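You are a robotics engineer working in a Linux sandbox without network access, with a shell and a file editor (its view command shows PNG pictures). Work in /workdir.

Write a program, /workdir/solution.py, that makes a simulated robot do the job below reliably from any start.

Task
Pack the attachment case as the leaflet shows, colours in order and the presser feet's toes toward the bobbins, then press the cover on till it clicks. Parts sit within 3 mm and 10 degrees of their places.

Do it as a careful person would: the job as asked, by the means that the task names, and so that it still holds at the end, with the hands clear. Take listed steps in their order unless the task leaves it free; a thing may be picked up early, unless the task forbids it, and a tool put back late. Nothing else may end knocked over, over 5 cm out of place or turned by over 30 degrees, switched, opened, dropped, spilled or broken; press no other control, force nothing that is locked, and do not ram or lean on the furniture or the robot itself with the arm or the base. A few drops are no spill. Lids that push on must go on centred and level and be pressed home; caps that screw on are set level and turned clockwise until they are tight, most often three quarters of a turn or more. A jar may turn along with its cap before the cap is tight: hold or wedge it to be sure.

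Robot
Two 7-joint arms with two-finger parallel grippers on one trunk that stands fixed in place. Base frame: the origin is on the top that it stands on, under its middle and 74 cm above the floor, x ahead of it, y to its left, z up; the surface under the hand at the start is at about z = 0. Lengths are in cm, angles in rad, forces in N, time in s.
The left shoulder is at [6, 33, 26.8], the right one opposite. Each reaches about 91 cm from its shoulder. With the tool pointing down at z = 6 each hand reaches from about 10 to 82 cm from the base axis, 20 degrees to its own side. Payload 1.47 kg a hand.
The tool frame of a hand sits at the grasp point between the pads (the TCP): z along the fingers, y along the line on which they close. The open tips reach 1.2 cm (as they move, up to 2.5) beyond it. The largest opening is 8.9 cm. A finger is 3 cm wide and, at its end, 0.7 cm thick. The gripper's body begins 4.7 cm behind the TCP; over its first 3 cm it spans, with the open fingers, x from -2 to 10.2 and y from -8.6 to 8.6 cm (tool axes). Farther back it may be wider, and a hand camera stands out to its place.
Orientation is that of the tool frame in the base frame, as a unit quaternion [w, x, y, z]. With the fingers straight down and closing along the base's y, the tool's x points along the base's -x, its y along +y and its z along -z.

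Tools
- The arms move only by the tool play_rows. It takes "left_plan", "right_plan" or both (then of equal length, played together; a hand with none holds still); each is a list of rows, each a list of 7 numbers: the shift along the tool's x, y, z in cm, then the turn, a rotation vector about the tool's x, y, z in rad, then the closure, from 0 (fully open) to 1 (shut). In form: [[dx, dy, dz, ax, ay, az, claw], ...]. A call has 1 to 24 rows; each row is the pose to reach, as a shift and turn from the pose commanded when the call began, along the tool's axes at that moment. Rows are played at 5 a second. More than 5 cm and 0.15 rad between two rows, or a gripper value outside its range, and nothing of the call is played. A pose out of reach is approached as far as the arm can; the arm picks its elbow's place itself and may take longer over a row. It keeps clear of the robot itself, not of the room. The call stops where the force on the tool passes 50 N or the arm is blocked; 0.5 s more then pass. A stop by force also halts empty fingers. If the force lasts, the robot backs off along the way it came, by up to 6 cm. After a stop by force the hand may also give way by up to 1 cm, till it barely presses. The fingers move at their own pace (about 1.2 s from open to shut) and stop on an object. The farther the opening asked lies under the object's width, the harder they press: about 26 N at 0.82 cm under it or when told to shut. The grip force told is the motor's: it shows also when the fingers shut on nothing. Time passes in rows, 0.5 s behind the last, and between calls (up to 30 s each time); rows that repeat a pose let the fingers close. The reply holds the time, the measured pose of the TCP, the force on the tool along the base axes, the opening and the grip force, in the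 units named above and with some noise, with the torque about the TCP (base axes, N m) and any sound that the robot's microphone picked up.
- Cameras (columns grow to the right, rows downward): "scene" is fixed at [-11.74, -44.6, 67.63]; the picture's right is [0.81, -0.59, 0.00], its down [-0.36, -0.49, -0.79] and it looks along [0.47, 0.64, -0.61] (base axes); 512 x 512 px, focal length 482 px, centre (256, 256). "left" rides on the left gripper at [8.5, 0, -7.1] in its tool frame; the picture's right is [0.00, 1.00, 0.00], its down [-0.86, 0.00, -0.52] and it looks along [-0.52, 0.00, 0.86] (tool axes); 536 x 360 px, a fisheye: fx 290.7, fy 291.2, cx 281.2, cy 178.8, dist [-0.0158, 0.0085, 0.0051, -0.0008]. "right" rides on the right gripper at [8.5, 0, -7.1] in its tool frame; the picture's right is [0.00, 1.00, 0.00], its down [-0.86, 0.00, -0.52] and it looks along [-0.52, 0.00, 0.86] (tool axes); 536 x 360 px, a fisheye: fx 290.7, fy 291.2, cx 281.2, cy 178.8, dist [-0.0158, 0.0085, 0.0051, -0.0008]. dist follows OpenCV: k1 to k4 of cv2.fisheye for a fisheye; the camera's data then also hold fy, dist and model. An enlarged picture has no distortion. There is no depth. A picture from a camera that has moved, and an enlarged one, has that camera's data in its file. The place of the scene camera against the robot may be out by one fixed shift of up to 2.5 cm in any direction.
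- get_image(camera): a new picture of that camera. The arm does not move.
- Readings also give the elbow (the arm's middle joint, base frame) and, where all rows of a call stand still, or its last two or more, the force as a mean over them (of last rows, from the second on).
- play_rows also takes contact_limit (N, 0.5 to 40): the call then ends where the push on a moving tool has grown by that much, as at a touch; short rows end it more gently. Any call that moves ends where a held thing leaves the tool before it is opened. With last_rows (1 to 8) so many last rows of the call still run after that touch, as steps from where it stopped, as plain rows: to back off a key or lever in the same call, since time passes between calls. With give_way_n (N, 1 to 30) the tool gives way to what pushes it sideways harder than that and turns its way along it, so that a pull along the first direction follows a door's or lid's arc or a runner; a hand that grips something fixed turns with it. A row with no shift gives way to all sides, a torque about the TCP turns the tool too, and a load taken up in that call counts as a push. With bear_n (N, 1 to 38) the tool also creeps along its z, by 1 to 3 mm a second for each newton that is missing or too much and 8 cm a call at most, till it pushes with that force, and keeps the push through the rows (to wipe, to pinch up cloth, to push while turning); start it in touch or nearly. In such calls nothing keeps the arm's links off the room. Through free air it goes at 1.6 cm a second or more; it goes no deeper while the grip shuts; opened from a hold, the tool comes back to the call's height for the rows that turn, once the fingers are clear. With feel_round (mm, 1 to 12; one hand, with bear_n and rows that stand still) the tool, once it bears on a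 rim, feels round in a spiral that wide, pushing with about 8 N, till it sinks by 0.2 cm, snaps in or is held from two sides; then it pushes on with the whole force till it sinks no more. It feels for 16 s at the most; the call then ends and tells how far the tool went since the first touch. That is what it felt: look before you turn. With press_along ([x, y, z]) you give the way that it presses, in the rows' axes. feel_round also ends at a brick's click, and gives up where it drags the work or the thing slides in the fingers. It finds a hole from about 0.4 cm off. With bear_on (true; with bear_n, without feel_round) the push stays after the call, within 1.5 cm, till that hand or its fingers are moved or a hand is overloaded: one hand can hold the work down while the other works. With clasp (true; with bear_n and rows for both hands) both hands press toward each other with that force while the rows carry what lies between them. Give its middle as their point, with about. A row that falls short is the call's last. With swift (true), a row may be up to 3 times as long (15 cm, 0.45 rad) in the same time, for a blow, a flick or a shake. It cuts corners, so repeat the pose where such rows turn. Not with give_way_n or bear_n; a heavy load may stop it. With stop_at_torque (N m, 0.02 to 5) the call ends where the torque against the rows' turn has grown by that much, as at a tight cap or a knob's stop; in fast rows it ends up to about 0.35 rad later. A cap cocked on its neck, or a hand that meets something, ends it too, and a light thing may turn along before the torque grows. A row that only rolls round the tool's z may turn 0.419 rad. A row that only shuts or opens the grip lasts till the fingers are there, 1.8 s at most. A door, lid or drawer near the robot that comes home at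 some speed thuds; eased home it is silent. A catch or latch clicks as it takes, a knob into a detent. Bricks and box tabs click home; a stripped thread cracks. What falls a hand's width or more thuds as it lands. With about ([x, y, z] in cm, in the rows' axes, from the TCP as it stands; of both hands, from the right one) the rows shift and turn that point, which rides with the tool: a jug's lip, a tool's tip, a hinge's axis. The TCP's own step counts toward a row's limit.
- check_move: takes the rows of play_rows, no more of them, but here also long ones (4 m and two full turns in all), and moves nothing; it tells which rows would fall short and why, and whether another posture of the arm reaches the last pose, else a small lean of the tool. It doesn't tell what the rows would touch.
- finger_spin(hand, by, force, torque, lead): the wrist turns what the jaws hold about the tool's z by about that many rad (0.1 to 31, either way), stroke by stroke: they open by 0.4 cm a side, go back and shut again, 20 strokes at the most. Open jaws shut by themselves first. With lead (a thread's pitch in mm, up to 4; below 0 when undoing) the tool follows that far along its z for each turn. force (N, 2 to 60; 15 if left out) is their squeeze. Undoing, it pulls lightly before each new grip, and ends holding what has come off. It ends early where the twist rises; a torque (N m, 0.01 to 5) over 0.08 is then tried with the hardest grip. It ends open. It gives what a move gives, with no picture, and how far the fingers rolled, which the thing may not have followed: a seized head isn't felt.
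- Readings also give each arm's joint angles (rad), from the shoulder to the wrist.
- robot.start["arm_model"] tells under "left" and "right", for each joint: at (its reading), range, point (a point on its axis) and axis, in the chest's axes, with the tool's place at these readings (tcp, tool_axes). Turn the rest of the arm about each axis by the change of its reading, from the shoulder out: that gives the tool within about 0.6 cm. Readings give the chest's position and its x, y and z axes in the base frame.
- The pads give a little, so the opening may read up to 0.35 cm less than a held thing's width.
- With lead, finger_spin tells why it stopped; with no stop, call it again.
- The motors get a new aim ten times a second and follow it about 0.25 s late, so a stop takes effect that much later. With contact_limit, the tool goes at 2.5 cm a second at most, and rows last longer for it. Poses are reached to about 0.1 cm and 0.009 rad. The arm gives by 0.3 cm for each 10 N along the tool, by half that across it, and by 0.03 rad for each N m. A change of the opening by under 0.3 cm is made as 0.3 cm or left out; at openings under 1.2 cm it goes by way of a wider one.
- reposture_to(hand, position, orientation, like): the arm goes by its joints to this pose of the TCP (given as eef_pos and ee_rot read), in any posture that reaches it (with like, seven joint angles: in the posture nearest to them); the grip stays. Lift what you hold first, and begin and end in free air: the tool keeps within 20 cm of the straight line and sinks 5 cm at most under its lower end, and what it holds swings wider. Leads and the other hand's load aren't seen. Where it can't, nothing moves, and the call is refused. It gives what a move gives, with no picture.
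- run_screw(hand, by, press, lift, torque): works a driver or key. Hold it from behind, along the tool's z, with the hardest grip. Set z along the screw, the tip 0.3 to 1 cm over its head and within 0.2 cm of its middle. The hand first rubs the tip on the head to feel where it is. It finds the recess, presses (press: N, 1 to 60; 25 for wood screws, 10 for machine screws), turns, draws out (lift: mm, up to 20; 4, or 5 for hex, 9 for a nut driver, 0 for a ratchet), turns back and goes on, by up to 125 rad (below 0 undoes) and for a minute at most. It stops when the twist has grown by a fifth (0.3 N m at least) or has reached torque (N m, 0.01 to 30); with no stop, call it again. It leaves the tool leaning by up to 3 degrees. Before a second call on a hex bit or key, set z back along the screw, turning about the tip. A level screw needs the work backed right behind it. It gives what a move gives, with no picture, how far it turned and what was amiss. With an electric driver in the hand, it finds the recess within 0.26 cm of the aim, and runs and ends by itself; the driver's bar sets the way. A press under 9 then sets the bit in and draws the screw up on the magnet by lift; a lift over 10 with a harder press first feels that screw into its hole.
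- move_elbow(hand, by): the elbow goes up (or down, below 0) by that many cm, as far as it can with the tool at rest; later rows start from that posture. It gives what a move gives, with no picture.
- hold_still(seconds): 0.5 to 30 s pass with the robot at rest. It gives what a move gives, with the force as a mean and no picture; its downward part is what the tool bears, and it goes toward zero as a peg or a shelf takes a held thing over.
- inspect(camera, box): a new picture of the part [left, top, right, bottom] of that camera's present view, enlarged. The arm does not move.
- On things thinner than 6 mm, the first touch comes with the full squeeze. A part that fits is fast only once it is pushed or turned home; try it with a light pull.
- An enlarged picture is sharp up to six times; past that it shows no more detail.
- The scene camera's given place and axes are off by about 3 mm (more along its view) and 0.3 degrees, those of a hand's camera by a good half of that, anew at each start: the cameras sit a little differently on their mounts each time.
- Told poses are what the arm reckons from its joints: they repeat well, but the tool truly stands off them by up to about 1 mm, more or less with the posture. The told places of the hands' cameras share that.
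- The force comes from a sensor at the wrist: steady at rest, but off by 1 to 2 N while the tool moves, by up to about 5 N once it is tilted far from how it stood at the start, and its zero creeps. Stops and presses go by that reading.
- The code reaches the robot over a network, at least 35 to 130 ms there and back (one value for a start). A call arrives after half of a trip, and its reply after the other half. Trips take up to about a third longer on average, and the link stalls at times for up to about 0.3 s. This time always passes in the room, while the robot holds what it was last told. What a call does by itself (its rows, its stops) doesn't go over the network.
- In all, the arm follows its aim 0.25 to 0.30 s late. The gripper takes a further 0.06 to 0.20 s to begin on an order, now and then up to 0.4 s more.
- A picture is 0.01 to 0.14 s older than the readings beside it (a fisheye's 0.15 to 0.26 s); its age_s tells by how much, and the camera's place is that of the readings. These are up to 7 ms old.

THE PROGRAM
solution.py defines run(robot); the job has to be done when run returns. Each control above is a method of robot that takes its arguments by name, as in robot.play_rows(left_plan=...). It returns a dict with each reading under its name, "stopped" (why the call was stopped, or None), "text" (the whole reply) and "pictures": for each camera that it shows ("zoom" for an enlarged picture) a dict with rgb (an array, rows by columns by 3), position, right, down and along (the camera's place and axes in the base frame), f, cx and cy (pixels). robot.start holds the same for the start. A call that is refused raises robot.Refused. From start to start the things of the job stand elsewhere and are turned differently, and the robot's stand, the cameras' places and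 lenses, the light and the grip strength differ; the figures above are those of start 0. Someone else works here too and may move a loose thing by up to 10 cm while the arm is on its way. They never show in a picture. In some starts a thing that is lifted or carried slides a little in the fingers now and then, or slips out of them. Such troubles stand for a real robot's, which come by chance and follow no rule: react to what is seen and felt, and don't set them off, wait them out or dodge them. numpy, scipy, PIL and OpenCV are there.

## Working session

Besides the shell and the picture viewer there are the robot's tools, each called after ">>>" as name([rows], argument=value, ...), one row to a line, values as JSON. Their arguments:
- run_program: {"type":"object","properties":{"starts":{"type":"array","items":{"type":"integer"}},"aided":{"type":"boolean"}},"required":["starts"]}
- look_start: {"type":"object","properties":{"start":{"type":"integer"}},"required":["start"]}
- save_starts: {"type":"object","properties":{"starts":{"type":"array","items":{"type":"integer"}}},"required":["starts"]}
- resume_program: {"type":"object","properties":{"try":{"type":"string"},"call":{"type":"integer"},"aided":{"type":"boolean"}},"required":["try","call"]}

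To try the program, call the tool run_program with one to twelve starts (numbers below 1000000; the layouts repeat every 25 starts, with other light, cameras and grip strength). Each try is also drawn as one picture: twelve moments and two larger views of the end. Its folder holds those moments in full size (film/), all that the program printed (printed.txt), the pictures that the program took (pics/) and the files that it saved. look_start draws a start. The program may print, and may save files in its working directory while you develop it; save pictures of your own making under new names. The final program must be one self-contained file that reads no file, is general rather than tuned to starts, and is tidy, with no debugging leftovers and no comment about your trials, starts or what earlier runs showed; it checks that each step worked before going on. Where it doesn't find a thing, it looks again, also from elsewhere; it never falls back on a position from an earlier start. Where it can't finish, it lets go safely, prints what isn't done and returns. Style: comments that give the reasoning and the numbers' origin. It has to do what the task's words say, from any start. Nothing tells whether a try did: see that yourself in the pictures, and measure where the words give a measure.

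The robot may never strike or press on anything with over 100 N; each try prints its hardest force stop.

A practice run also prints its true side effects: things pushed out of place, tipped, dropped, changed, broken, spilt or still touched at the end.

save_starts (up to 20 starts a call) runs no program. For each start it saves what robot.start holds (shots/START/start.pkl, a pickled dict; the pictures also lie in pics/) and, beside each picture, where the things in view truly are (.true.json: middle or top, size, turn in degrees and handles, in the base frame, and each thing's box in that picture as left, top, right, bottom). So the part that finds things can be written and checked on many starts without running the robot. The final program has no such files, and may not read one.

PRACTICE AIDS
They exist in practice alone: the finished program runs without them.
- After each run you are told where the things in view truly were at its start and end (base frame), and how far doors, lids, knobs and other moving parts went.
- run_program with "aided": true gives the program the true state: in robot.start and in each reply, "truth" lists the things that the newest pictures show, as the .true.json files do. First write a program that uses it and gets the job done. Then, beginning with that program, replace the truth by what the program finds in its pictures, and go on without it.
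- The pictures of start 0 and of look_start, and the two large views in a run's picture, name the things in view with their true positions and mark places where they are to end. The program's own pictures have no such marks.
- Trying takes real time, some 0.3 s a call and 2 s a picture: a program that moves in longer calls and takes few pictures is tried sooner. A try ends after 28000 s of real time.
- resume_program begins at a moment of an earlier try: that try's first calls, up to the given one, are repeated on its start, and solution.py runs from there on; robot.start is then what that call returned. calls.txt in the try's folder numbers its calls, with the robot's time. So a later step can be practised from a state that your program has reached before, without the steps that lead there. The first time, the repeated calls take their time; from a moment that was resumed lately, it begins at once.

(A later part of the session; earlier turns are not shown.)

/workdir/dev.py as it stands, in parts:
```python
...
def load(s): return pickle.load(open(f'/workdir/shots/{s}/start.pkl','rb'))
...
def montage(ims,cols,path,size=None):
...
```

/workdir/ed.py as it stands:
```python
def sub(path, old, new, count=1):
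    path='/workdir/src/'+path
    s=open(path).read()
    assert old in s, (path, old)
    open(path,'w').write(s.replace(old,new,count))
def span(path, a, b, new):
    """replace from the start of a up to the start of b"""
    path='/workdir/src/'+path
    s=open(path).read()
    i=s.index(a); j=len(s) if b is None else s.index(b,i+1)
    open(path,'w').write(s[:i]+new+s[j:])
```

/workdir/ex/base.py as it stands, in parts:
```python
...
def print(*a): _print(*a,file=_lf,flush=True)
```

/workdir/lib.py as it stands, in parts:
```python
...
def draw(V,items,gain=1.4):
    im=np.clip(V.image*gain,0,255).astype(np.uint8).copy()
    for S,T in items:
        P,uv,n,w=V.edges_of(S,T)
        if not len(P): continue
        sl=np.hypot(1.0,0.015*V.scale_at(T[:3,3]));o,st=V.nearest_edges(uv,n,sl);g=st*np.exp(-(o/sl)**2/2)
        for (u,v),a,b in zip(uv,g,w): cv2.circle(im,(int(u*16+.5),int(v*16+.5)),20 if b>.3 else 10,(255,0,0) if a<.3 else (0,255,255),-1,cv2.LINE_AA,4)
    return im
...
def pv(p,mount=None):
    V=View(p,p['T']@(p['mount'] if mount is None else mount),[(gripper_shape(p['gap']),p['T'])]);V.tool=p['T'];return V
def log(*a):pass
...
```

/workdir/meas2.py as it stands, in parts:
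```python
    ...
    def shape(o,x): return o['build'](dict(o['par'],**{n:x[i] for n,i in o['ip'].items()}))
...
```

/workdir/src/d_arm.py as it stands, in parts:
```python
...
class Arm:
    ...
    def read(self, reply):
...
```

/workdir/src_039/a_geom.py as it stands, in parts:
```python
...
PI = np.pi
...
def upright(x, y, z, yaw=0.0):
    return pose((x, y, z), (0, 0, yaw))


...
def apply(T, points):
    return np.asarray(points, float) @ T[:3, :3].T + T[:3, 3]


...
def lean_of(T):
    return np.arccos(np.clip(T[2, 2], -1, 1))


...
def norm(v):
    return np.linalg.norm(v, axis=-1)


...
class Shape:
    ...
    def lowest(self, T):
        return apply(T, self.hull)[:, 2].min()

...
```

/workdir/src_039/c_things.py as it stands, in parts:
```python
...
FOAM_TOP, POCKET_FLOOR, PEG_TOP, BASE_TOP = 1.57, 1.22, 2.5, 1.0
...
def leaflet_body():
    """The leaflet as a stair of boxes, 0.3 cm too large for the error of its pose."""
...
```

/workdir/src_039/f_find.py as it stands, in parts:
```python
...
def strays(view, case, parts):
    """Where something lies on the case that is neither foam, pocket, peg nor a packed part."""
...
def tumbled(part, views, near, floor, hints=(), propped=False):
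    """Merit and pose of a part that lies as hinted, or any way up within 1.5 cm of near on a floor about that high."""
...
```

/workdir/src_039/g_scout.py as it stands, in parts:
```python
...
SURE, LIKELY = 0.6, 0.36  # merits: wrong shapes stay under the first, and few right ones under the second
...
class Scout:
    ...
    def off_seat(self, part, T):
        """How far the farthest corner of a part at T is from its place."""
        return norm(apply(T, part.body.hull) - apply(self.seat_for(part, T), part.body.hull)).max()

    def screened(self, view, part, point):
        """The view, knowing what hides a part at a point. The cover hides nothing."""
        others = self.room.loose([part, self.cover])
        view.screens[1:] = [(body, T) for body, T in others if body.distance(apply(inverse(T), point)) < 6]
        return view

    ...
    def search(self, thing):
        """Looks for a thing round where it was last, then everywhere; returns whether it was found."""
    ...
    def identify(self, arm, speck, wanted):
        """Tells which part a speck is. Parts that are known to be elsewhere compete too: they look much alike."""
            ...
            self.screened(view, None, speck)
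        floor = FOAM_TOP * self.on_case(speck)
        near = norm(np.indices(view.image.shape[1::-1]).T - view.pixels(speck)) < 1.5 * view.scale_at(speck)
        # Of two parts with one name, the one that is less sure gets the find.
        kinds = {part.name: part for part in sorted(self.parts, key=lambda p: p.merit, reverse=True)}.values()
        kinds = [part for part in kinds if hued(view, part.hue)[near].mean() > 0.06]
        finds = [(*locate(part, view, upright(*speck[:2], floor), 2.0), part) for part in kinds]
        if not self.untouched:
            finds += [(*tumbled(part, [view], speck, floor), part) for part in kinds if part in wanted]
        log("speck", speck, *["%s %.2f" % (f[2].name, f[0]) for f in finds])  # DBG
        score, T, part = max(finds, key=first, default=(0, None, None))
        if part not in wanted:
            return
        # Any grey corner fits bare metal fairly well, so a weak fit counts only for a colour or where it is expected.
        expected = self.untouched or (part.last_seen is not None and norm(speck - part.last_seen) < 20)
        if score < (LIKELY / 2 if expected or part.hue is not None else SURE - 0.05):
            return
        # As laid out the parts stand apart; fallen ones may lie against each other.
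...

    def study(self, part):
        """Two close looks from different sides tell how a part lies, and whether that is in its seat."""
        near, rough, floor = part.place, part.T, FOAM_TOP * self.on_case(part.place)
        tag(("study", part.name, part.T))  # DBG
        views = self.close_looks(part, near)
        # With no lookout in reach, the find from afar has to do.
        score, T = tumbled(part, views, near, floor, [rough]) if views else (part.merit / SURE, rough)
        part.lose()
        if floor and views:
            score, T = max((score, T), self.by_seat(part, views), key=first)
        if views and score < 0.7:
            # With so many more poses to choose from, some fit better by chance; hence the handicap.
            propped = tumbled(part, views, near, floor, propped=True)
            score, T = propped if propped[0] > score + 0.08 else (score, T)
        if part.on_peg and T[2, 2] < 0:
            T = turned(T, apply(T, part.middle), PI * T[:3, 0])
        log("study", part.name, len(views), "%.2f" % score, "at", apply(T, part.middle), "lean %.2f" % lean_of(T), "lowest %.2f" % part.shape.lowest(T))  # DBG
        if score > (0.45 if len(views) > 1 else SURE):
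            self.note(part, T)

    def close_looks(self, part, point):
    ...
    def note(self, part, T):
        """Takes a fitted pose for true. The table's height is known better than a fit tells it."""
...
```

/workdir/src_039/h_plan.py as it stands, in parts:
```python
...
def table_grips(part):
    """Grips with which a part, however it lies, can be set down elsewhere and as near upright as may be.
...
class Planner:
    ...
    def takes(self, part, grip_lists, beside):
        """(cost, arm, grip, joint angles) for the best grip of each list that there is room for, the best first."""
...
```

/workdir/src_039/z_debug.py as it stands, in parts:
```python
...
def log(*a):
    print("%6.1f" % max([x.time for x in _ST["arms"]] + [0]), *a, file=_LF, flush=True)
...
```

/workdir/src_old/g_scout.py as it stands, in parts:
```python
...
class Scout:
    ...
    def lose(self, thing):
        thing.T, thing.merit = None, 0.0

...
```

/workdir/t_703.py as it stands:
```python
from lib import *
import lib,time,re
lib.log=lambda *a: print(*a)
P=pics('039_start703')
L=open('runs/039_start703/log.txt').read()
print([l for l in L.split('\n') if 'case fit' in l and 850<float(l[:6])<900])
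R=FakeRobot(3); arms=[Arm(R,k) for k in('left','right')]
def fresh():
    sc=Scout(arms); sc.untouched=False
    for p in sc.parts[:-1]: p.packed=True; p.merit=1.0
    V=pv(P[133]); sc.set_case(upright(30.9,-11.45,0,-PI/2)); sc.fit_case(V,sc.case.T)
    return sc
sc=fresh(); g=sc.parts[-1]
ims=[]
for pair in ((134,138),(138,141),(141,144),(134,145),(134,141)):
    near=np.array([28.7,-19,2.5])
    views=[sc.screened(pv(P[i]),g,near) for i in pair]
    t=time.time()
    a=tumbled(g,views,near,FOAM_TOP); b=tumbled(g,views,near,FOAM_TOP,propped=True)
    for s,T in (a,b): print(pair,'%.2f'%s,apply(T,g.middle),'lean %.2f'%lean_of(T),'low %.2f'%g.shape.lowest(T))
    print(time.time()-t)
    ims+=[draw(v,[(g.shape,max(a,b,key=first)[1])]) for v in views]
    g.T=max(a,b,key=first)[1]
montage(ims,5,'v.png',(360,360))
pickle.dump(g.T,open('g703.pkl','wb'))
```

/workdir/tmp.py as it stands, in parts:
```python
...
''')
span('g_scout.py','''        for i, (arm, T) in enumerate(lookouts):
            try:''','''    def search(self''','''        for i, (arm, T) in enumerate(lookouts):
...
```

View /workdir/v.png

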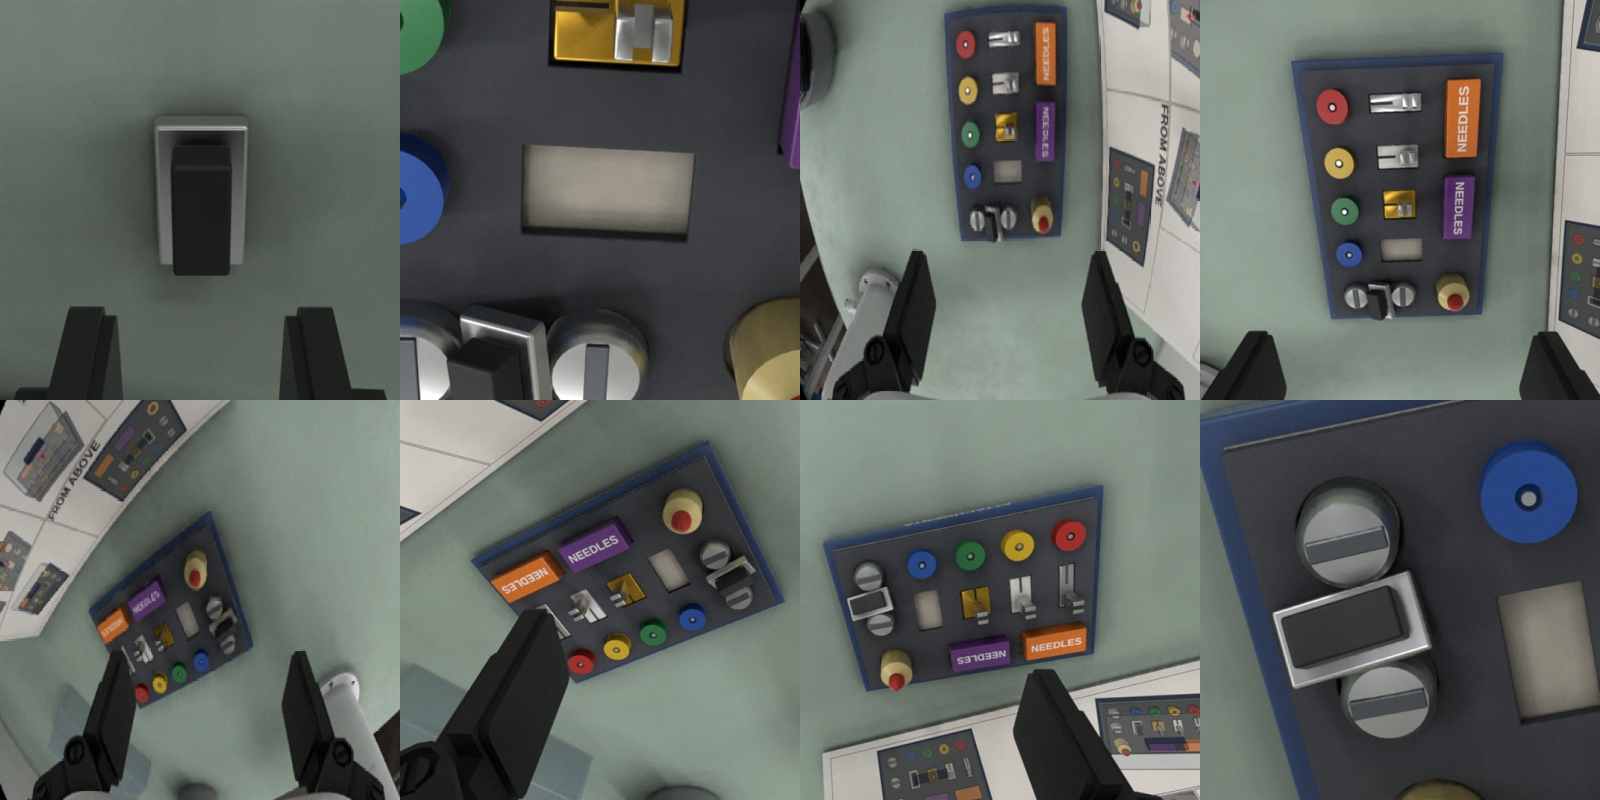

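```bash
cd /workdir && sed -i "s/V.tool=p\['T'\];return V/V.tool=p['T'];V.n=p['n'];return V/" lib.py && python t_703.py
```

```text
[' 851.8 case fit 133 0.75 [ 31.012 -11.474   0.011] [-0.     0.     0.002]', ' 865.5 case fit 137 0.70 [ 31.024 -11.444  -0.001] [-0.     0.     0.002]', ' 881.3 case fit 140 0.74 [ 31.023 -11.486  -0.004] [-0.     0.    -0.003]', ' 899.1 case fit 143 0.76 [ 31.023 -11.481   0.002] [ 0.     0.    -0.001]']
case fit 133 0.75 [ 31.012 -11.474   0.011] [-0.     0.     0.002]
(134, 138) 0.45 [ 28.583 -19.162   2.601] lean 1.68 low 1.58
(134, 138) 0.65 [ 28.659 -19.304   2.738] lean 0.51 low 1.57
16.953821420669556
(138, 141) 0.45 [ 28.548 -19.284   2.855] lean 2.11 low 1.93
(138, 141) 0.67 [ 28.621 -19.311   2.674] lean 0.51 low 1.50
16.421340703964233
(141, 144) 0.42 [ 28.616 -19.309   2.893] lean 1.59 low 1.92
(141, 144) 0.64 [ 28.632 -19.328   2.665] lean 0.51 low 1.50
16.99604821205139
(134, 145) 0.38 [ 28.59  -19.142   3.231] lean 1.56 low 2.07
(134, 145) 0.44 [ 28.808 -19.181   2.223] lean 2.75 low 1.08
15.82293152809143
(134, 141) 0.48 [ 28.552 -19.292   2.077] lean 3.00 low 1.16
(134, 141) 0.69 [ 28.641 -19.345   2.636] lean 0.51 low 1.46
15.218567848205566
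```

```bash
cd /workdir && python - <<'E'
from ed import *
sub('g_scout.py','''            finds += [(*tumbled(part, [view], speck, floor), part) for part in kinds if part in wanted]
''','''            # A fallen part may lie against others. Those that are packed, or show at their own places, are not it.
            finds = [(score, T, part) for score, T, part in finds if not part.packed and not self.is_known(part, T)]
            finds += [(*tumbled(part, [view], speck, floor), part) for part in kinds if part in wanted]
''')
sub('g_scout.py','''    def study(self, part):
''','''    def is_known(self, kind, T):
        """Whether a part of this kind is known to be at T."""
        return any(part.name == kind.name and part.merit == 1 and norm(part.place - apply(T, part.middle)) < 0.6
                   for part in self.parts)

    def study(self, part):
''')
E
cat > t_703b.py <<'E'
exec(open('t_703.py').read().split("ims=[]")[0])
g.T=pickle.load(open('g703.pkl','rb')); g.merit=1
pl=Planner(sc); r=sc.room; r.low,r.high=np.array([-np.inf,-100]),np.array([68.,53]); r.bare[:]=True
r.leaflet=[(leaflet_body(),upright(41,-11.5,0,-PI/2))]
G=list(table_grips(g)); print([len(x) for x in G])
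for c,a,gr,j in pl.takes(g,G,()): print('%.1f'%c,a.name,'w %.2f put %.2f spare %.1f'%(gr.width,gr.put,gr.spare),(g.T@gr.tool)[:3,3],(g.T@gr.tool)[:3,2])
g.lose(); g.last_seen=np.array([30.8,-18.2,6.2])
for i in (134,135,138,141,144,145):
    g.lose()
    class A:
        def zoom(s,*a): return pv(P[i])
    sc.identify(A(),P[i]['tag'][1],[g]); print(i,g.merit,g.T is not None and g.place)
E
python t_703b.py
```

```text
[' 851.8 case fit 133 0.75 [ 31.012 -11.474   0.011] [-0.     0.     0.002]', ' 865.5 case fit 137 0.70 [ 31.024 -11.444  -0.001] [-0.     0.     0.002]', ' 881.3 case fit 140 0.74 [ 31.023 -11.486  -0.004] [-0.     0.    -0.003]', ' 899.1 case fit 143 0.76 [ 31.023 -11.481   0.002] [ 0.     0.    -0.001]']
case fit 133 0.75 [ 31.012 -11.474   0.011] [-0.     0.     0.002]
[27, 12, 8, 12, 27, 12, 8, 12, 24, 22, 12, 16, 24, 15, 15, 21]
4.6 left w 2.60 put 0.95 spare 1.4 [ 28.243 -19.415   5.597] [-0.433 -0.045 -0.9  ]
5.6 left w 3.40 put 0.51 spare 1.4 [ 29.636 -19.242   4.752] [-0.001  0.007 -1.   ]
5.9 right w 3.40 put -0.50 spare 1.4 [ 29.636 -19.242   4.752] [-0.001  0.007 -1.   ]
6.6 left w 3.40 put -0.50 spare 1.4 [ 29.636 -19.242   4.752] [-0.001  0.007 -1.   ]
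7.4 right w 2.60 put -0.50 spare 1.4 [ 28.851 -19.343   5.606] [-0.477 -0.05  -0.878]
7.4 left w 2.60 put 0.01 spare 1.4 [ 28.932 -19.333   5.606] [ 0.475  0.063 -0.878]
7.6 left w 2.60 put -0.06 spare 1.4 [ 28.547 -19.379   5.597] [ 0.431  0.058 -0.9  ]
8.5 left w 2.60 put -0.50 spare 1.4 [ 28.851 -19.343   5.606] [-0.477 -0.05  -0.878]
9.0 right w 3.40 put 0.51 spare 1.4 [ 29.636 -19.242   4.752] [-0.001  0.007 -1.   ]
speck [ 29.   -18.     2.17] seam guide 0.35 seam guide 0.46
134 0.0 False
speck [35.5  -8.    2.17] seam guide 0.18 seam guide 0.23
135 0.13573030229924057 [35.501 -8.622  2.406]
speck [ 29.   -20.     2.17] seam guide 0.40 seam guide 0.49
138 0.2969358332426262 [ 28.438 -19.214   2.37 ]
speck [ 28.5  -18.     2.17] seam guide 0.56 seam guide 0.51
141 0.3334728125450142 [ 28.523 -19.453   2.369]
speck [ 29.   -20.5    2.17] seam guide 0.32 seam guide 0.46
144 0.2745088705081504 [ 28.799 -19.293   2.384]
speck [ 29.5  -17.5    2.17] seam guide 0.47 seam guide 0.40
145 0.2837925327393819 [ 30.749 -15.672   2.354]
```

```bash
cd /workdir && cat > t_703c.py <<'E'
exec(open('t_703.py').read().split("ims=[]")[0])
V=pv(P[133])
print(strays(V,sc.case.T,sc.parts))
a=draw(V,[(p.shape,p.T) for p in sc.parts[:-1]],1.6)
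montage([cv2.resize(a,(800,800)),cv2.resize(np.clip(P[135]['rgb']*1.6,0,255).astype(np.uint8),(800,800))],2,'v.png')
E
python t_703c.py
```

```text
[' 851.8 case fit 133 0.75 [ 31.012 -11.474   0.011] [-0.     0.     0.002]', ' 865.5 case fit 137 0.70 [ 31.024 -11.444  -0.001] [-0.     0.     0.002]', ' 881.3 case fit 140 0.74 [ 31.023 -11.486  -0.004] [-0.     0.    -0.003]', ' 899.1 case fit 143 0.76 [ 31.023 -11.481   0.002] [ 0.     0.    -0.001]']
case fit 133 0.75 [ 31.012 -11.474   0.011] [-0.     0.     0.002]
[array([ 29.  , -18.  ,   2.17]), array([35.5 , -8.  ,  2.17])]
```

View /workdir/v.png

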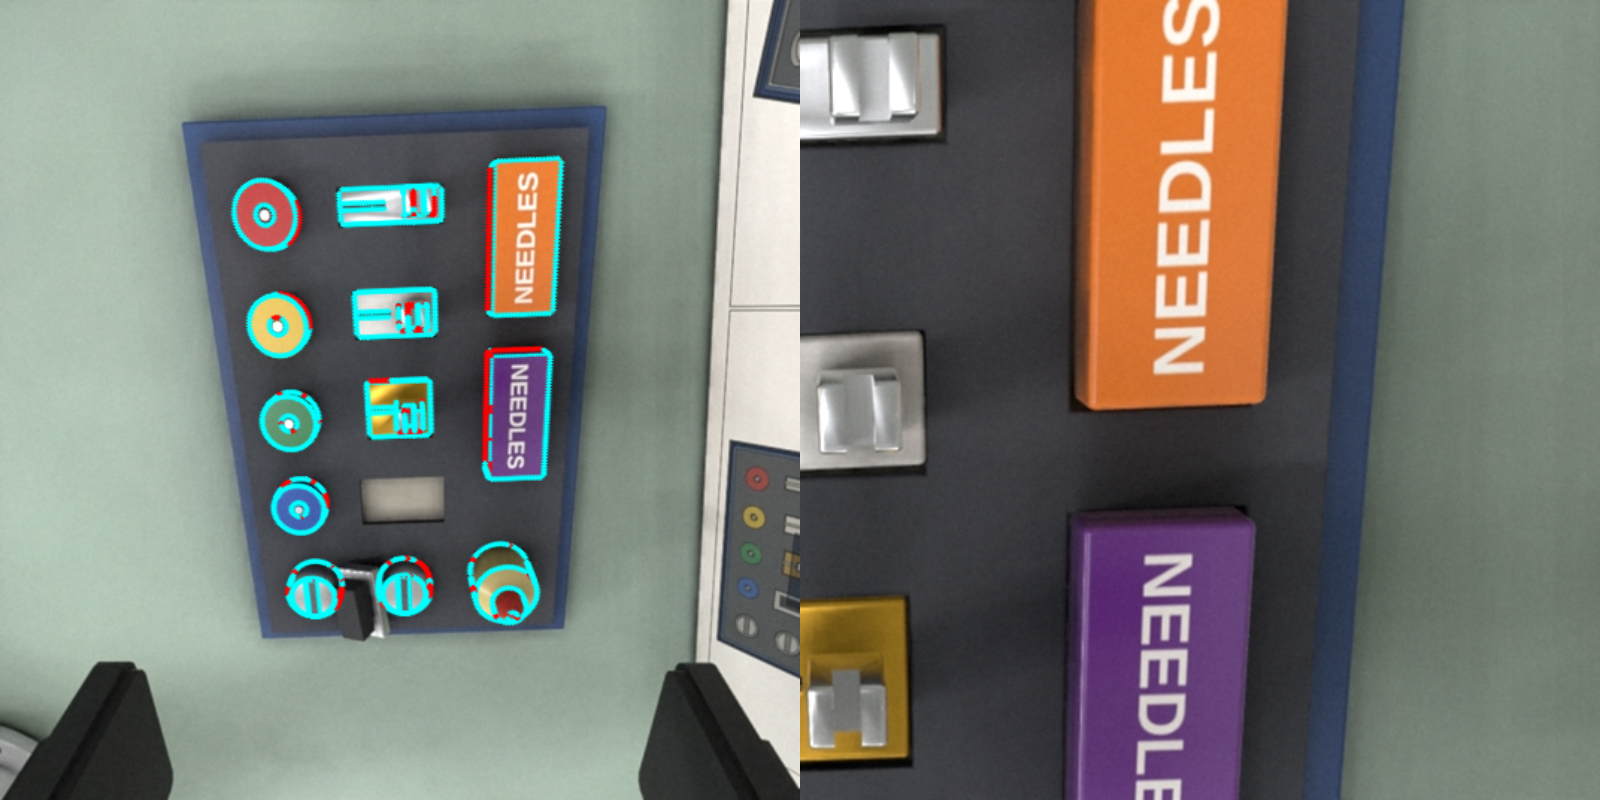

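```bash
cd /workdir && cat > t_703d.py <<'E'
exec(open('t_703.py').read().split("ims=[]")[0])
for pair,near in (((130,131),(30.8,-14.9,2.0)),((130,131),(30.75,-15.67,2.35)),((121,122),(30.8,-14.9,2.0)),((135,126),(35.5,-8.6,2.4))):
    near=np.array(near)
    views=[sc.screened(pv(P[i]),g,near) for i in pair]
    a=tumbled(g,views,near,FOAM_TOP); b=tumbled(g,views,near,FOAM_TOP,propped=True)
    for s,T in (a,b): print(pair,'%.2f'%s,apply(T,g.middle),'lean %.2f'%lean_of(T),'low %.2f'%g.shape.lowest(T),'off %.2f'%sc.off_seat(g,T))
E
python t_703d.py; grep -h " study " runs/03*/log.txt | awk '{for(i=1;i<=NF;i++) if($i=="at") print $(i-1), $0}' | sort -n | cut -c1-140 | head -30
```

```text
[' 851.8 case fit 133 0.75 [ 31.012 -11.474   0.011] [-0.     0.     0.002]', ' 865.5 case fit 137 0.70 [ 31.024 -11.444  -0.001] [-0.     0.     0.002]', ' 881.3 case fit 140 0.74 [ 31.023 -11.486  -0.004] [-0.     0.    -0.003]', ' 899.1 case fit 143 0.76 [ 31.023 -11.481   0.002] [ 0.     0.    -0.001]']
case fit 133 0.75 [ 31.012 -11.474   0.011] [-0.     0.     0.002]
(130, 131) 0.40 [ 30.822 -15.067   1.866] lean 1.89 low 1.04 off 1.91
(130, 131) 0.30 [ 32.067 -15.367   3.578] lean 2.74 low 2.29 off 5.60
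(130, 131) 0.29 [ 30.545 -17.264   2.913] lean 1.94 low 1.40 off 5.61
(130, 131) 0.24 [ 32.29  -15.575   4.831] lean 2.13 low 3.19 off 5.88
(121, 122) 0.33 [ 30.924 -14.455   2.382] lean 1.88 low 1.41 off 2.62
(121, 122) 0.28 [ 30.795 -13.584   3.28 ] lean 2.83 low 2.09 off 4.97
(135, 126) 0.26 [35.342 -8.422  3.767] lean 1.86 low 2.55 off 9.94
(135, 126) 0.08 [36.013 -9.656  3.84 ] lean 2.50 low 2.35 off 10.49
0.55  609.3 study seam guide 2 0.55 at [17.688 -5.895  0.8  ] lean 0.07 lowest -0.09
0.57  378.2 study hemming foot 2 0.57 at [25.777 22.118  2.452] lean 1.72 lowest 1.44
0.64  325.2 study bobbin case 2 0.64 at [ 43.408 -35.588   0.748] lean 0.01 lowest 0.05
0.64  451.2 study bobbin case 2 0.64 at [ 52.527 -15.341   0.824] lean 0.01 lowest 0.12
0.65  390.8 study zip foot 2 0.65 at [ 5.313 23.266  1.188] lean 0.00 lowest -0.02
0.65  559.1 study zip foot 2 0.65 at [ 5.312 23.23   1.22 ] lean 0.03 lowest -0.03
0.66  307.0 study zip foot 2 0.66 at [ 5.269 23.257  1.2  ] lean 0.01 lowest -0.01
0.66  470.9 study zip foot 2 0.66 at [ 5.28  23.26   1.196] lean 0.00 lowest -0.00
0.67  298.0 study hemming foot 2 0.67 at [ 30.178 -24.438   1.37 ] lean 0.01 lowest 0.16
0.67  371.6 study bobbin case 2 0.67 at [ 44.023 -38.917   0.775] lean 0.00 lowest 0.08
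0.68  575.1 study purple needle pack 2 0.68 at [ 34.739 -40.57    0.697] lean 0.01 lowest -0.07
0.68  576.2 study seam guide 2 0.68 at [ 25.78  -10.959   0.755] lean 0.02 lowest -0.07
0.68  728.8 study seam guide 2 0.68 at [22.166 13.756  0.716] lean 0.01 lowest -0.10
0.70  431.1 study bobbin case 2 0.70 at [ 34.076 -16.465   0.809] lean 0.00 lowest 0.12
0.70  589.9 study seam guide 2 0.70 at [31.751  4.49   0.801] lean 0.02 lowest -0.04
0.71  438.2 study hemming foot 2 0.71 at [ 33.457 -16.403   1.205] lean 0.01 lowest -0.01
0.73  248.8 study gliding foot 2 0.73 at [ 43.538 -53.315   1.249] lean 0.02 lowest 0.02
0.73  473.5 study hemming foot 2 0.73 at [25.611 -1.913  1.171] lean 0.02 lowest -0.05
0.73  475.3 study hemming foot 2 0.73 at [20.113 -3.55   1.231] lean 0.00 lowest 0.03
0.73  565.6 study seam guide 2 0.73 at [ 48.492 -22.651   0.764] lean 0.02 lowest -0.06
0.74  296.7 study hemming foot 2 0.74 at [26.592 12.461  2.798] lean 0.00 lowest 1.59
0.74  404.9 study seam guide 2 0.74 at [23.811 17.377  0.901] lean 0.01 lowest 0.09
0.74  570.9 study seam guide 2 0.74 at [27.269  0.589  0.765] lean 0.01 lowest -0.06
0.75  276.7 study hemming foot 2 0.75 at [25.736 -1.654  1.209] lean 0.00 lowest 0.00
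0.75  460.6 study zip foot 2 0.75 at [28.852  3.296  1.148] lean 0.00 lowest -0.06
0.76  335.9 study hemming foot 2 0.76 at [23.463 -2.538  1.159] lean 0.01 lowest -0.05
0.76  388.6 study hemming foot 2 0.76 at [ 32.08  -28.008   1.23 ] lean 0.00 lowest 0.02
0.76  417.4 study zip foot 2 0.76 at [35.859  8.766  0.434] lean 1.65 lowest -0.08
0.76  428.9 study hemming foot 2 0.76 at [33.556  9.481  0.747] lean 1.91 lowest -0.03
0.76  543.6 study purple needle pack 2 0.76 at [ 18.629 -35.949   0.716] lean 0.01 lowest -0.05
```

```bash
cd /workdir && python - <<'E'
from ed import *
sub('g_scout.py','''        if score > (0.45 if len(views) > 1 else SURE):
            self.note(part, T)
''','''        # An empty pocket shows nearly half the edges of the part that belongs in it.
        doubtful = len(views) < 2 or (floor and self.off_seat(part, T) < 1)
        if score > (SURE if doubtful else 0.45):
            self.note(part, T)
''')
E
(MOVES=0.05 nohup python sim.py 0.15 52 $(seq 525 537) > sim_a.txt 2>&1 &) ; (MOVES=0.05 nohup python sim.py 0.15 53 $(seq 538 549) > sim_b.txt 2>&1 &) ; python build.py debug; cat rep.py
```

```text
debug 2595 lines
import sys,glob,re
for f in sorted(glob.glob('runs/%s*/log.txt'%sys.argv[1])):
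    L=open(f).read().split('\n'); print('---',f[5:-8])
    pr=[l for l in L if ' probe ' in l]
    print('  probes',len(pr),'survey',[l.split()[2] for l in L if ' survey ' in l],'covercase',[l.split()[4] for l in L if 'case fit' in l][-1],'failopts',sum(l.endswith('None') and 'option' in l for l in L))
    for l in L:
        if re.search('MISHAP|DROP|REFUSED| pull |press 40|study|check |replan|gone',l) or ('STOP' in l and 'as was asked' not in l and 'left the tool' not in l) or ('HEARD' in l and 'HEARD None' not in l and 'snap' not in l): print('  ',l[:150])
```

>>> run_program(starts=[703,704])

```text
start 703: the program ran to its end; ended at 686 s after 447 calls; force stops 0; side effects: none; picture: runs/040_start703/film.png
truly, at the start (base frame, cm): plastic bobbin middle [9.2, -19.4, 0.5], turned 35.0 degrees; plastic bobbin middle [36.8, -36.1, 0.5], turned 25.0 degrees; plastic bobbin middle [40.6, -55.4, 0.5], turned -89.0 degrees; plastic bobbin middle [54.4, -36.9, 0.5], turned -165.0 degrees; bobbin case middle [19.3, -41.0, 0.7], turned 99.0 degrees; bobbin case middle [40.0, -44.4, 0.7], turned 173.0 degrees; zip foot middle [31.5, -38.8, 1.2], turned -19.0 degrees; gliding foot middle [22.7, -34.6, 1.2], turned -65.0 degrees; hemming foot middle [49.5, -34.7, 1.2], turned -122.0 degrees; needle pack middle [33.6, -29.1, 0.8], turned 101.0 degrees; needle pack middle [18.7, -2.3, 0.8], turned -136.0 degrees; oil bottle middle [14.6, -21.0, 2.1], turned -59.0 degrees; seam guide middle [25.5, -50.9, 0.8], turned -115.0 degrees; clear cover middle [20.0, 14.5, 3.5], turned 23.0 degrees; case leaflet middle [52.8, -6.6, 13.3], turned -83.0 degrees; felt washer middle [0.5, -78.2, 1.9], turned -90.0 degrees
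truly, at the end (base frame, cm): plastic bobbin middle [26.5, -4.0, 2.1], turned 34.0 degrees; plastic bobbin middle [26.5, -7.7, 2.1], turned 112.0 degrees; plastic bobbin middle [26.5, -11.3, 2.1], turned 1.0 degrees; plastic bobbin middle [26.5, -14.8, 2.1], turned -68.0 degrees; bobbin case middle [30.7, -18.9, 1.9], turned 90.0 degrees; bobbin case middle [26.8, -18.9, 1.9], turned -90.0 degrees; zip foot middle [30.8, -3.9, 2.4], turned -90.0 degrees; gliding foot middle [30.8, -7.5, 2.4], turned -90.0 degrees; hemming foot middle [30.8, -11.1, 2.4], turned -90.0 degrees; needle pack middle [35.4, -5.1, 2.0], turned 90.0 degrees; needle pack middle [35.4, -11.3, 2.0], turned -90.0 degrees; oil bottle middle [35.1, -18.6, 3.3], turned -58.0 degrees; seam guide middle [30.9, -14.9, 2.0], turned -90.0 degrees; clear cover middle [31.0, -11.5, 4.5], turned -90.0 degrees; winder leaflet middle [37.9, -95.0, 13.3], turned -90.0 degrees
seam guide: it slipped out of the fingers
All parts are packed, and the cover has clicked home.

start 704: the program ran to its end; ended at 662 s after 480 calls; force stops 0; side effects: none; picture: runs/040_start704/film.png
truly, at the start (base frame, cm): plastic bobbin middle [33.9, -25.1, 0.5], turned 24.0 degrees; plastic bobbin middle [12.7, 4.4, 0.5], turned -13.0 degrees; plastic bobbin middle [25.8, -3.2, 0.5], turned 74.0 degrees; plastic bobbin middle [21.1, -9.1, 0.5], turned 165.0 degrees; bobbin case middle [38.6, -0.5, 0.7], turned 42.0 degrees; bobbin case middle [13.8, 9.4, 0.7], turned -132.0 degrees; zip foot middle [44.4, 2.8, 1.2], turned -2.0 degrees; gliding foot middle [43.7, 24.9, 1.2], turned -29.0 degrees; hemming foot middle [41.0, -9.5, 1.2], turned -149.0 degrees; needle pack middle [48.7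, -12.9, 0.8], turned -1.0 degrees; needle pack middle [40.1, -23.6, 0.8], turned -35.0 degrees; oil bottle middle [26.6, -10.7, 2.1], turned 95.0 degrees; seam guide middle [56.2, -4.4, 0.8], turned -111.0 degrees; clear cover middle [30.4, 47.4, 3.5], turned 42.0 degrees; case leaflet middle [56.9, 22.5, 13.3], turned -90.0 degrees; attachment case middle [31.0, 18.5, 1.3], turned -90.0 degrees
truly, at the end (base frame, cm): plastic bobbin middle [26.5, 26.0, 2.1], turned 113.0 degrees; plastic bobbin middle [26.5, 22.4, 2.1], turned 77.0 degrees; plastic bobbin middle [26.5, 18.8, 2.1], turned 68.0 degrees; plastic bobbin middle [26.4, 15.2, 2.1], turned -105.0 degrees; bobbin case middle [30.7, 11.1, 1.9], turned 90.0 degrees; bobbin case middle [26.7, 11.2, 1.9], turned -90.0 degrees; zip foot middle [30.8, 26.3, 2.4], turned -90.0 degrees; gliding foot middle [30.8, 22.6, 2.4], turned -90.0 degrees; hemming foot middle [30.8, 19.0, 2.4], turned -90.0 degrees; needle pack middle [35.4, 24.9, 2.0], turned 90.0 degrees; needle pack middle [35.4, 18.7, 2.0], turned -90.0 degrees; oil bottle middle [35.0, 11.5, 3.3], turned 95.0 degrees; seam guide middle [30.8, 15.1, 2.0], turned -90.0 degrees; clear cover middle [31.0, 18.5, 4.5], turned -90.0 degrees; winder leaflet middle [37.9, -65.0, 13.3], turned -90.0 degrees; scrap tray middle [14.0, -84.5, 1.3], turned -90.0 degrees
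orange needle pack: it does not go into its seat
purple needle pack: it slipped out of the fingers
cover: it slipped out of the fingers
All parts are packed, and the cover has clicked home.
```

```bash
cd /workdir && python rep.py 040; grep -n -A45 "== orange needle pack" runs/040_start704/log.txt | grep -v -E "rollout|elbow" | head -70 | cut -c1-200; cat sim_a.txt sim_b.txt
```

```text
--- 040_start703
  probes 17 survey ['4'] covercase 0.51 failopts 8
    603.2 DROP seam guide [ 32.121 -41.901   3.207] 0.32
    604.8 MISHAP seam guide it slipped out of the fingers
    620.9 study seam guide 2 0.74 at [ 28.912 -46.61    0.861] lean 0.01 lowest 0.04
--- 040_start704
  probes 22 survey ['4'] covercase 0.62 failopts 0
    204.5 replan
    422.1 MISHAP orange needle pack it does not go into its seat
    445.0 study orange needle pack 2 0.94 at [35.458 -2.03   0.729] lean 0.01 lowest -0.03
    486.3 DROP purple needle pack [38.617 -9.556  3.083] 1.36
    487.9 MISHAP purple needle pack it slipped out of the fingers
    500.6 study purple needle pack 2 0.71 at [ 39.366 -14.078   0.714] lean 0.02 lowest -0.07
    612.4 DROP cover [30.494 42.883  6.125] 0.88
    613.9 MISHAP cover it slipped out of the fingers
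164: 376.2 == orange needle pack [ 48.68 -12.92   0.74]
165- 377.9 option left orange needle pack cost 4.8 w 4.80 1.4 lean 0.00 put 0.00 twists -0.77 0.27 goal [35.4 24.9  1.3] 15
166- 381.8 pick fit 71 0.81 [ 0.027 -0.008 -0.066] 0.0
167- 387.5 gripped 4.79 [ 0.04   0.002 -0.004] [ 0.2 -0.3  0. ]
168- 387.5 carry 22 top 5.1
169- 393.3 case fit 72 0.82 [31.063 18.597 -0.003] [0.001 0.002 0.002]
170- 393.3 held fit 73 0.90 [-0.069 -0.01  -0.011] [ 0.002 -0.003 -0.001]
171- 396.4 probe orange needle pack short 0.31 side [ 0.018 -0.064] [ 0.2 -0.2  0. ]
172- 397.8 case fit 74 0.84 [31.023 18.535  0.021] [0.002 0.001 0.002]
173- 397.8 held fit 75 0.90 [-0.074 -0.011 -0.009] [ 0.002 -0.003 -0.001]
174- 401.2 probe orange needle pack short 0.21 side [-0.017  0.003] [ 0.1 -0.2 -0.1]
175- 402.6 case fit 76 0.80 [31.047 18.521  0.027] [-0.     0.002  0.002]
176- 402.6 held fit 77 0.89 [-0.072 -0.012 -0.01 ] [ 0.002 -0.003 -0.001]
177- 406.3 probe orange needle pack short 0.26 side [0.025 0.008] [-0.1  0.  -0.1]
178- 407.7 case fit 78 0.83 [31.039 18.525  0.043] [0.    0.    0.002]
179- 407.7 held fit 79 0.87 [-0.069 -0.013 -0.011] [ 0.002 -0.004 -0.001]
180- 411.1 probe orange needle pack short 0.30 side [-0.011  0.006] [-0.1 -0.3  0.1]
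181- 412.4 case fit 80 0.80 [31.03  18.52   0.026] [0.001 0.001 0.002]
182- 412.4 held fit 81 0.89 [-0.07  -0.013 -0.011] [ 0.002 -0.004 -0.001]
183- 415.9 probe orange needle pack short 0.24 side [-0.013 -0.046] [0.  0.1 0.3]
184- 417.3 case fit 82 0.81 [31.046 18.505  0.035] [0.002 0.    0.001]
185- 417.3 held fit 83 0.89 [-0.073 -0.01  -0.011] [ 0.002 -0.004 -0.002]
186- 420.8 probe orange needle pack short 0.28 side [0.051 0.015] [ 0.1 -0.2  0. ]
187- 422.1 MISHAP orange needle pack it does not go into its seat
188- 428.2 set down [-0.068 -0.042 -0.091] lean 0.00 fall -0.10
189: 431.2 == orange needle pack False
190- 434.8 case fit 85 0.76 [31.019 18.606  0.018] [ 0.001  0.    -0.   ]
191- 434.8 speck [35.5 -2.   0.8] oil bottle 0.26 seam guide 0.19 orange needle pack 0.93 orange needle pack 0.64
192- 434.8 speck [27.   13.    2.17] seam guide 0.22
193- 434.8 clutter 5 (array([ 28., -83.,   0.]), array([ 48. , -43.5,  27. ]))
194- 445.0 study orange needle pack 2 0.94 at [35.458 -2.03   0.729] lean 0.01 lowest -0.03
195: 445.0 == orange needle pack [35.46 -2.03  0.75]
196- 445.0 option left orange needle pack cost 3.4 w 4.80 1.4 lean 0.00 put 0.00 twists 0.00 0.26 goal [35.4 25.   1.2] 10
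197- 450.3 pick fit 90 0.88 [ 0.03   0.008 -0.006] -3.14
198- 455.4 gripped 4.79 [ 0.014  0.025 -0.079] [0.3 0.2 2.2]
199- 455.4 carry 14 top 4.2
200- 459.1 case fit 91 0.84 [31.035 18.527  0.029] [0.001 0.001 0.001]
201- 459.1 held fit 92 0.89 [-0.053 -0.009  0.005] [ 0.002  0.004 -0.002]
202- 462.6 probe orange needle pack short 0.29 side [ 0.026 -0.012] [-0.2 -0.1  0.2]
203- 463.9 case fit 93 0.81 [31.055 18.512  0.158] [-0.001  0.001 -0.001]
204- 463.9 held fit 94 0.92 [-0.05  -0.009  0.003] [ 0.002  0.003 -0.001]
205- 468.1 probe orange needle pack short -0.02 side [ 0.005 -0.007] [ 0.  -0.1  0.3]
206- 471.0 in seat orange needle pack 95 1.04 0.10
207- 471.0 == purple needle pack [ 40.09 -23.6    0.74]
208- 472.6 option left purple needle pack cost 3.2 w 2.20 1.4 lean 0.00 put 0.00 twists 0.41 -1.12 goal [35.4 18.7  1.3] 22
209- 478.4 pick fit 96 0.78 [ 0.056  0.01  -0.035] 0.01
210- 483.8 gripped 2.21 [ 0.074  0.038 -0.035] [0.1 0.1 0.1]
211- 483.8 carry 21 top 4.3
212- 486.3 left STOP stopped in row 10 (left hand): the held thing left the tool; the commanded pose is now the measured one HEARD None at [38.65 -9.61  5.45] gap 1.36 F [ 0.4 -0.4  0. ]
213- 486.3 DROP purple needle pack [38.617 -9.556  3.083] 1.36
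214- 487.9 MISHAP purple needle pack it slipped out of the fingers
215- 487.9 == purple needle pack False
216- 491.9 case fit 98 0.73 [31.006 18.538  0.015] [ 0.001  0.    -0.002]
217- 491.9 speck [ 39.5 -14.    0.8] seam guide 0.08 purple needle pack 0.74 purple needle pack 0.77
218- 491.9 clutter 5 (array([ 28., -83.,   0.]), array([ 48., -44.,  27.]))
219- 500.6 study purple needle pack 2 0.71 at [ 39.366 -14.078   0.714] lean 0.02 lowest -0.07
220- 500.6 == purple needle pack [ 39.37 -14.08   0.75]
222- 504.9 option left purple needle pack cost 1.6 w 2.20 1.4 lean 0.00 put 0.00 twists 0.27 -1.12 goal [35.4 18.7  1.2] 12
223- 508.2 pick fit 102 0.83 [-0.015  0.002 -0.015] 0.0
224- 513.5 gripped 2.21 [ 0.026 -0.065 -0.062] [0.1 0.  0.2]
225- 513.5 carry 17 top 4.2
226- 517.7 case fit 103 0.85 [30.97  18.468  0.016] [0.005 0.008 0.002]
227- 517.7 held fit 104 0.83 [-0.029 -0.041  0.001] [-0.     0.006  0.004]
228- 520.9 probe purple needle pack short 0.34 side [-0.052 -0.04 ] [0.3 0.1 0.2]
229- 522.3 case fit 105 0.85 [31.    18.484  0.07 ] [0.006 0.005 0.003]
230- 522.3 held fit 106 0.83 [-0.027 -0.024 -0.   ] [-0.     0.006 -0.001]
231- 526.3 probe purple needle pack short -0.00 side [ 0.061 -0.049] [-0.2  0.2  0.2]
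232- 529.0 in seat purple needle pack 107 1.03 0.11
233- 529.0 == oil bottle [ 26.62 -10.74   2.15]
234- 530.9 option left oil bottle cost 0.4 w 2.60 1.4 lean 0.00 put 0.00 twists -1.49 -1.98 goal [35.  11.5  1.2] 15
525 52  ok t 334 cpu 15 steps 19 max 5 drops 2 puts 0 failopt 1 parks 4 j3 0.7 top 7.2 mis 2 
526 52  ok t 392 cpu 20 steps 22 max 7 drops 2 puts 2 failopt 0 parks 5 j3 2.1 top 7.2 mis 2 
527 52  ok t 291 cpu 14 steps 19 max 5 drops 2 puts 0 failopt 0 parks 2 j3 1.0 top 7.1 mis 2 
528 52  ok t 431 cpu 38 steps 22 max 5 drops 2 puts 3 failopt 13 parks 6 j3 1.3 top 10.4 mis 2 {'zip foot'}
529 52  ok t 377 cpu 24 steps 24 max 7 drops 2 puts 4 failopt 2 parks 3 j3 0.9 top 7.1 mis 2 
530 52  ok t 390 cpu 32 steps 20 max 5 drops 2 puts 1 failopt 17 parks 3 j3 1.0 top 7.0 mis 2 
531 52  ok t 422 cpu 42 steps 25 max 7 drops 2 puts 3 failopt 17 parks 4 j3 1.3 top 7.1 mis 3 
532 52  ok t 499 cpu 48 steps 27 max 11 drops 2 puts 4 failopt 20 parks 5 j3 1.1 top 7.2 mis 3 
533 52  ok t 398 cpu 16 steps 21 max 7 drops 2 puts 1 failopt 1 parks 5 j3 0.9 top 7.2 mis 2 
534 52  ok t 521 cpu 29 steps 25 max 9 drops 2 puts 4 failopt 3 parks 8 j3 1.1 top 28.0 mis 2 
535 52  ok t 334 cpu 14 steps 21 max 7 drops 2 puts 1 failopt 0 parks 4 j3 1.4 top 7.0 mis 2 
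536 52  ok t 428 cpu 25 steps 24 max 7 drops 2 puts 2 failopt 6 parks 6 j3 0.8 top 7.0 mis 3 
537 52  ok t 382 cpu 17 steps 22 max 7 drops 2 puts 2 failopt 2 parks 4 j3 0.9 top 7.1 mis 2 
538 53  ok t 445 cpu 24 steps 27 max 7 drops 3 puts 2 failopt 2 parks 5 j3 1.0 top 7.3 mis 4 
539 53  ok t 464 cpu 31 steps 31 max 7 drops 3 puts 4 failopt 3 parks 5 j3 1.2 top 7.3 mis 6 
540 53  ok t 581 cpu 49 steps 30 max 7 drops 3 puts 4 failopt 21 parks 4 j3 0.9 top 7.2 mis 4 
541 53  ok t 472 cpu 24 steps 28 max 5 drops 3 puts 2 failopt 1 parks 5 j3 0.9 top 7.3 mis 5 
542 53  ok t 428 cpu 23 steps 29 max 7 drops 3 puts 3 failopt 3 parks 2 j3 1.4 top 7.0 mis 4 
543 53  ok t 503 cpu 25 steps 31 max 7 drops 3 puts 3 failopt 0 parks 6 j3 0.8 top 7.3 mis 5 
544 53  ok t 524 cpu 33 steps 30 max 5 drops 3 puts 4 failopt 2 parks 7 j3 0.9 top 8.0 mis 5 
545 53  ok t 475 cpu 24 steps 27 max 7 drops 3 puts 2 failopt 1 parks 6 j3 0.9 top 7.2 mis 4 
546 53  ok t 511 cpu 32 steps 30 max 7 drops 3 puts 5 failopt 3 parks 3 j3 1.1 top 7.1 mis 4 {'zip foot'}
547 53  ok t 514 cpu 25 steps 29 max 7 drops 3 puts 2 failopt 3 parks 8 j3 0.9 top 7.0 mis 6 
548 53  ok t 467 cpu 30 steps 28 max 7 drops 3 puts 3 failopt 9 parks 4 j3 1.1 top 7.1 mis 4 
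549 53  ok t 488 cpu 35 steps 32 max 9 drops 2 puts 6 failopt 4 parks 5 j3 1.0 top 7.3 mis 4 
```

```bash
cd /workdir && cat > t_probes.py <<'E'
import sys,glob,re,collections
S=collections.defaultdict(list)
for f in sorted(glob.glob('runs/0*/log.txt')):
    if f[5:8] not in sys.argv[1:]: continue
    cur=None
    for l in open(f):
        if ' option ' in l and not l.strip().endswith('None'):
            m=re.search(r'option (\w+) (.*?) cost \S+ w (\S+)',l); key=(m.group(2),m.group(3)); cur=None
        if ' probe ' in l:
            if cur is None: cur=[0,f[5:-8]]; S[key].append(cur)
            cur[0]+=1
for k,v in sorted(S.items()):
    c=collections.Counter(x[0] for x in v); print(k,len(v),sorted(c.items()),[x[1] for x in v if x[0]>3])
E
python t_probes.py 033 034 035 036 037 038 039 040
```

```text
('blue bobbin', '2.10') 30 [(1, 27), (2, 3)] []
('bobbin case', '2.30') 61 [(1, 47), (2, 11), (3, 2), (6, 1)] ['038_start414']
('cover', '1.60') 25 [(1, 25)] []
('cover', '6.90') 1 [(1, 1)] []
('gliding foot', '0.80') 3 [(1, 3)] []
('gliding foot', '1.00') 27 [(1, 26), (2, 1)] []
('green bobbin', '2.10') 30 [(1, 27), (2, 2), (3, 1)] []
('hemming foot', '0.80') 3 [(1, 2), (2, 1)] []
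('hemming foot', '1.00') 27 [(1, 23), (2, 4)] []
('oil bottle', '2.60') 28 [(1, 21), (2, 6), (3, 1)] []
('orange needle pack', '2.20') 1 [(1, 1)] []
('orange needle pack', '4.80') 30 [(1, 14), (2, 8), (3, 7), (6, 1)] ['040_start704']
('purple needle pack', '2.20') 28 [(1, 25), (2, 3)] []
('purple needle pack', '4.80') 2 [(1, 2)] []
('red bobbin', '2.10') 30 [(1, 29), (2, 1)] []
('seam guide', '1.20') 29 [(1, 26), (2, 3)] []
('yellow bobbin', '2.10') 30 [(1, 25), (2, 3), (3, 2)] []
('zip foot', '0.80') 2 [(1, 2)] []
('zip foot', '1.00') 27 [(1, 20), (2, 6), (3, 1)] []
```

```bash
cd /workdir && cat > t_bias.py <<'E'
from lib import *
import sys,re,collections
from scipy.stats import norm as N
from scipy.optimize import minimize
S=collections.defaultdict(list)
for f in sorted(glob.glob('runs/0*/log.txt')):
    d=f[:-8]
    if f[5:8] not in sys.argv[1:] or not os.path.exists(d+'/z.pkl'): continue
    F=open(d+'/z.pkl','rb'); TT={}
    while True:
        try:p=pickle.load(F)
        except EOFError:break
        TT[p['n']]=p['T']
    k=0
    for l in open(f):
        if ' option ' in l and not l.strip().endswith('None'):
            m=re.search(r'option (\w+) (.*?) cost \S+ w (\S+)',l); key=(m.group(2),m.group(3)); k=0; arm=m.group(1)
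        if ' held fit ' in l: T=TT[int(l.split()[3])]
        if ' probe ' in l:
            m=re.search(r'short (\S+) side \[(.*?)\]',l); side=np.r_[[float(x) for x in m.group(2).split()],0]
            if float(m.group(1))>1.5: continue
            x,y=((0, 0), (0, 0), (-1, 0), (1, 0), (0, -1), (0, 1))[k%6]; k+=1
            o=(T[:3,:3].T@side)[:2]+0.06*np.array([x,y])
            name='bobbin' if key[0].endswith(' bobbin') else 'foot' if 'foot' in key[0] else key[0]
            S[name,key[1]].append((*o,float(m.group(1))<(0.45 if name=='bobbin' else 0.17)))
for k,v in sorted(S.items()):
    v=np.array(v)
    if len(v)<15 or k[0]=='cover': continue
    def nll(p):
        w=p[3]
        q=np.prod([N.cdf((w-(v[:,i]-p[i]))/p[2])-N.cdf((-w-(v[:,i]-p[i]))/p[2]) for i in (0,1)],0).clip(1e-3,1-1e-3)
        return -np.where(v[:,2]>0,np.log(q),np.log(1-q)).sum()+(p[:2]**2).sum()/2/0.08**2+((p[2]-0.035)/0.015)**2/2+((p[3]-0.1)/0.04)**2/2
    r=minimize(nll,[0,0,0.035,0.1]); print(k,len(v),'ok %.2f'%v[:,2].mean(),'best offset',r.x[:2],'+-',np.sqrt(np.diag(r.hess_inv))[:2],'sd,w',r.x[2:])
E
python t_bias.py $(seq -f %03g 26 40)
```

```text
('bobbin', '2.10') 337 ok 0.84 best offset [ 0.016 -0.01 ] +- [0.011 0.011] sd,w [0.054 0.109]
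('bobbin case', '2.30') 178 ok 0.78 best offset [0.016 0.015] +- [0.009 0.008] sd,w [0.041 0.084]
('foot', '0.80') 22 ok 0.77 best offset [-0.014  0.051] +- [0.037 0.041] sd,w [0.043 0.106]
('foot', '1.00') 221 ok 0.87 best offset [-0.006 -0.001] +- [0.013 0.01 ] sd,w [0.051 0.113]
('oil bottle', '2.60') 78 ok 0.87 best offset [ 0.021 -0.033] +- [0.021 0.026] sd,w [0.045 0.113]
('orange needle pack', '4.80') 121 ok 0.56 best offset [-0.073  0.011] +- [0.019 0.016] sd,w [0.036 0.09 ]
('purple needle pack', '2.20') 86 ok 0.74 best offset [-0.017 -0.011] +- [0.012 0.012] sd,w [0.041 0.088]
('seam guide', '1.20') 80 ok 0.85 best offset [-0.002  0.005] +- [0.011 0.013] sd,w [0.033 0.084]
```

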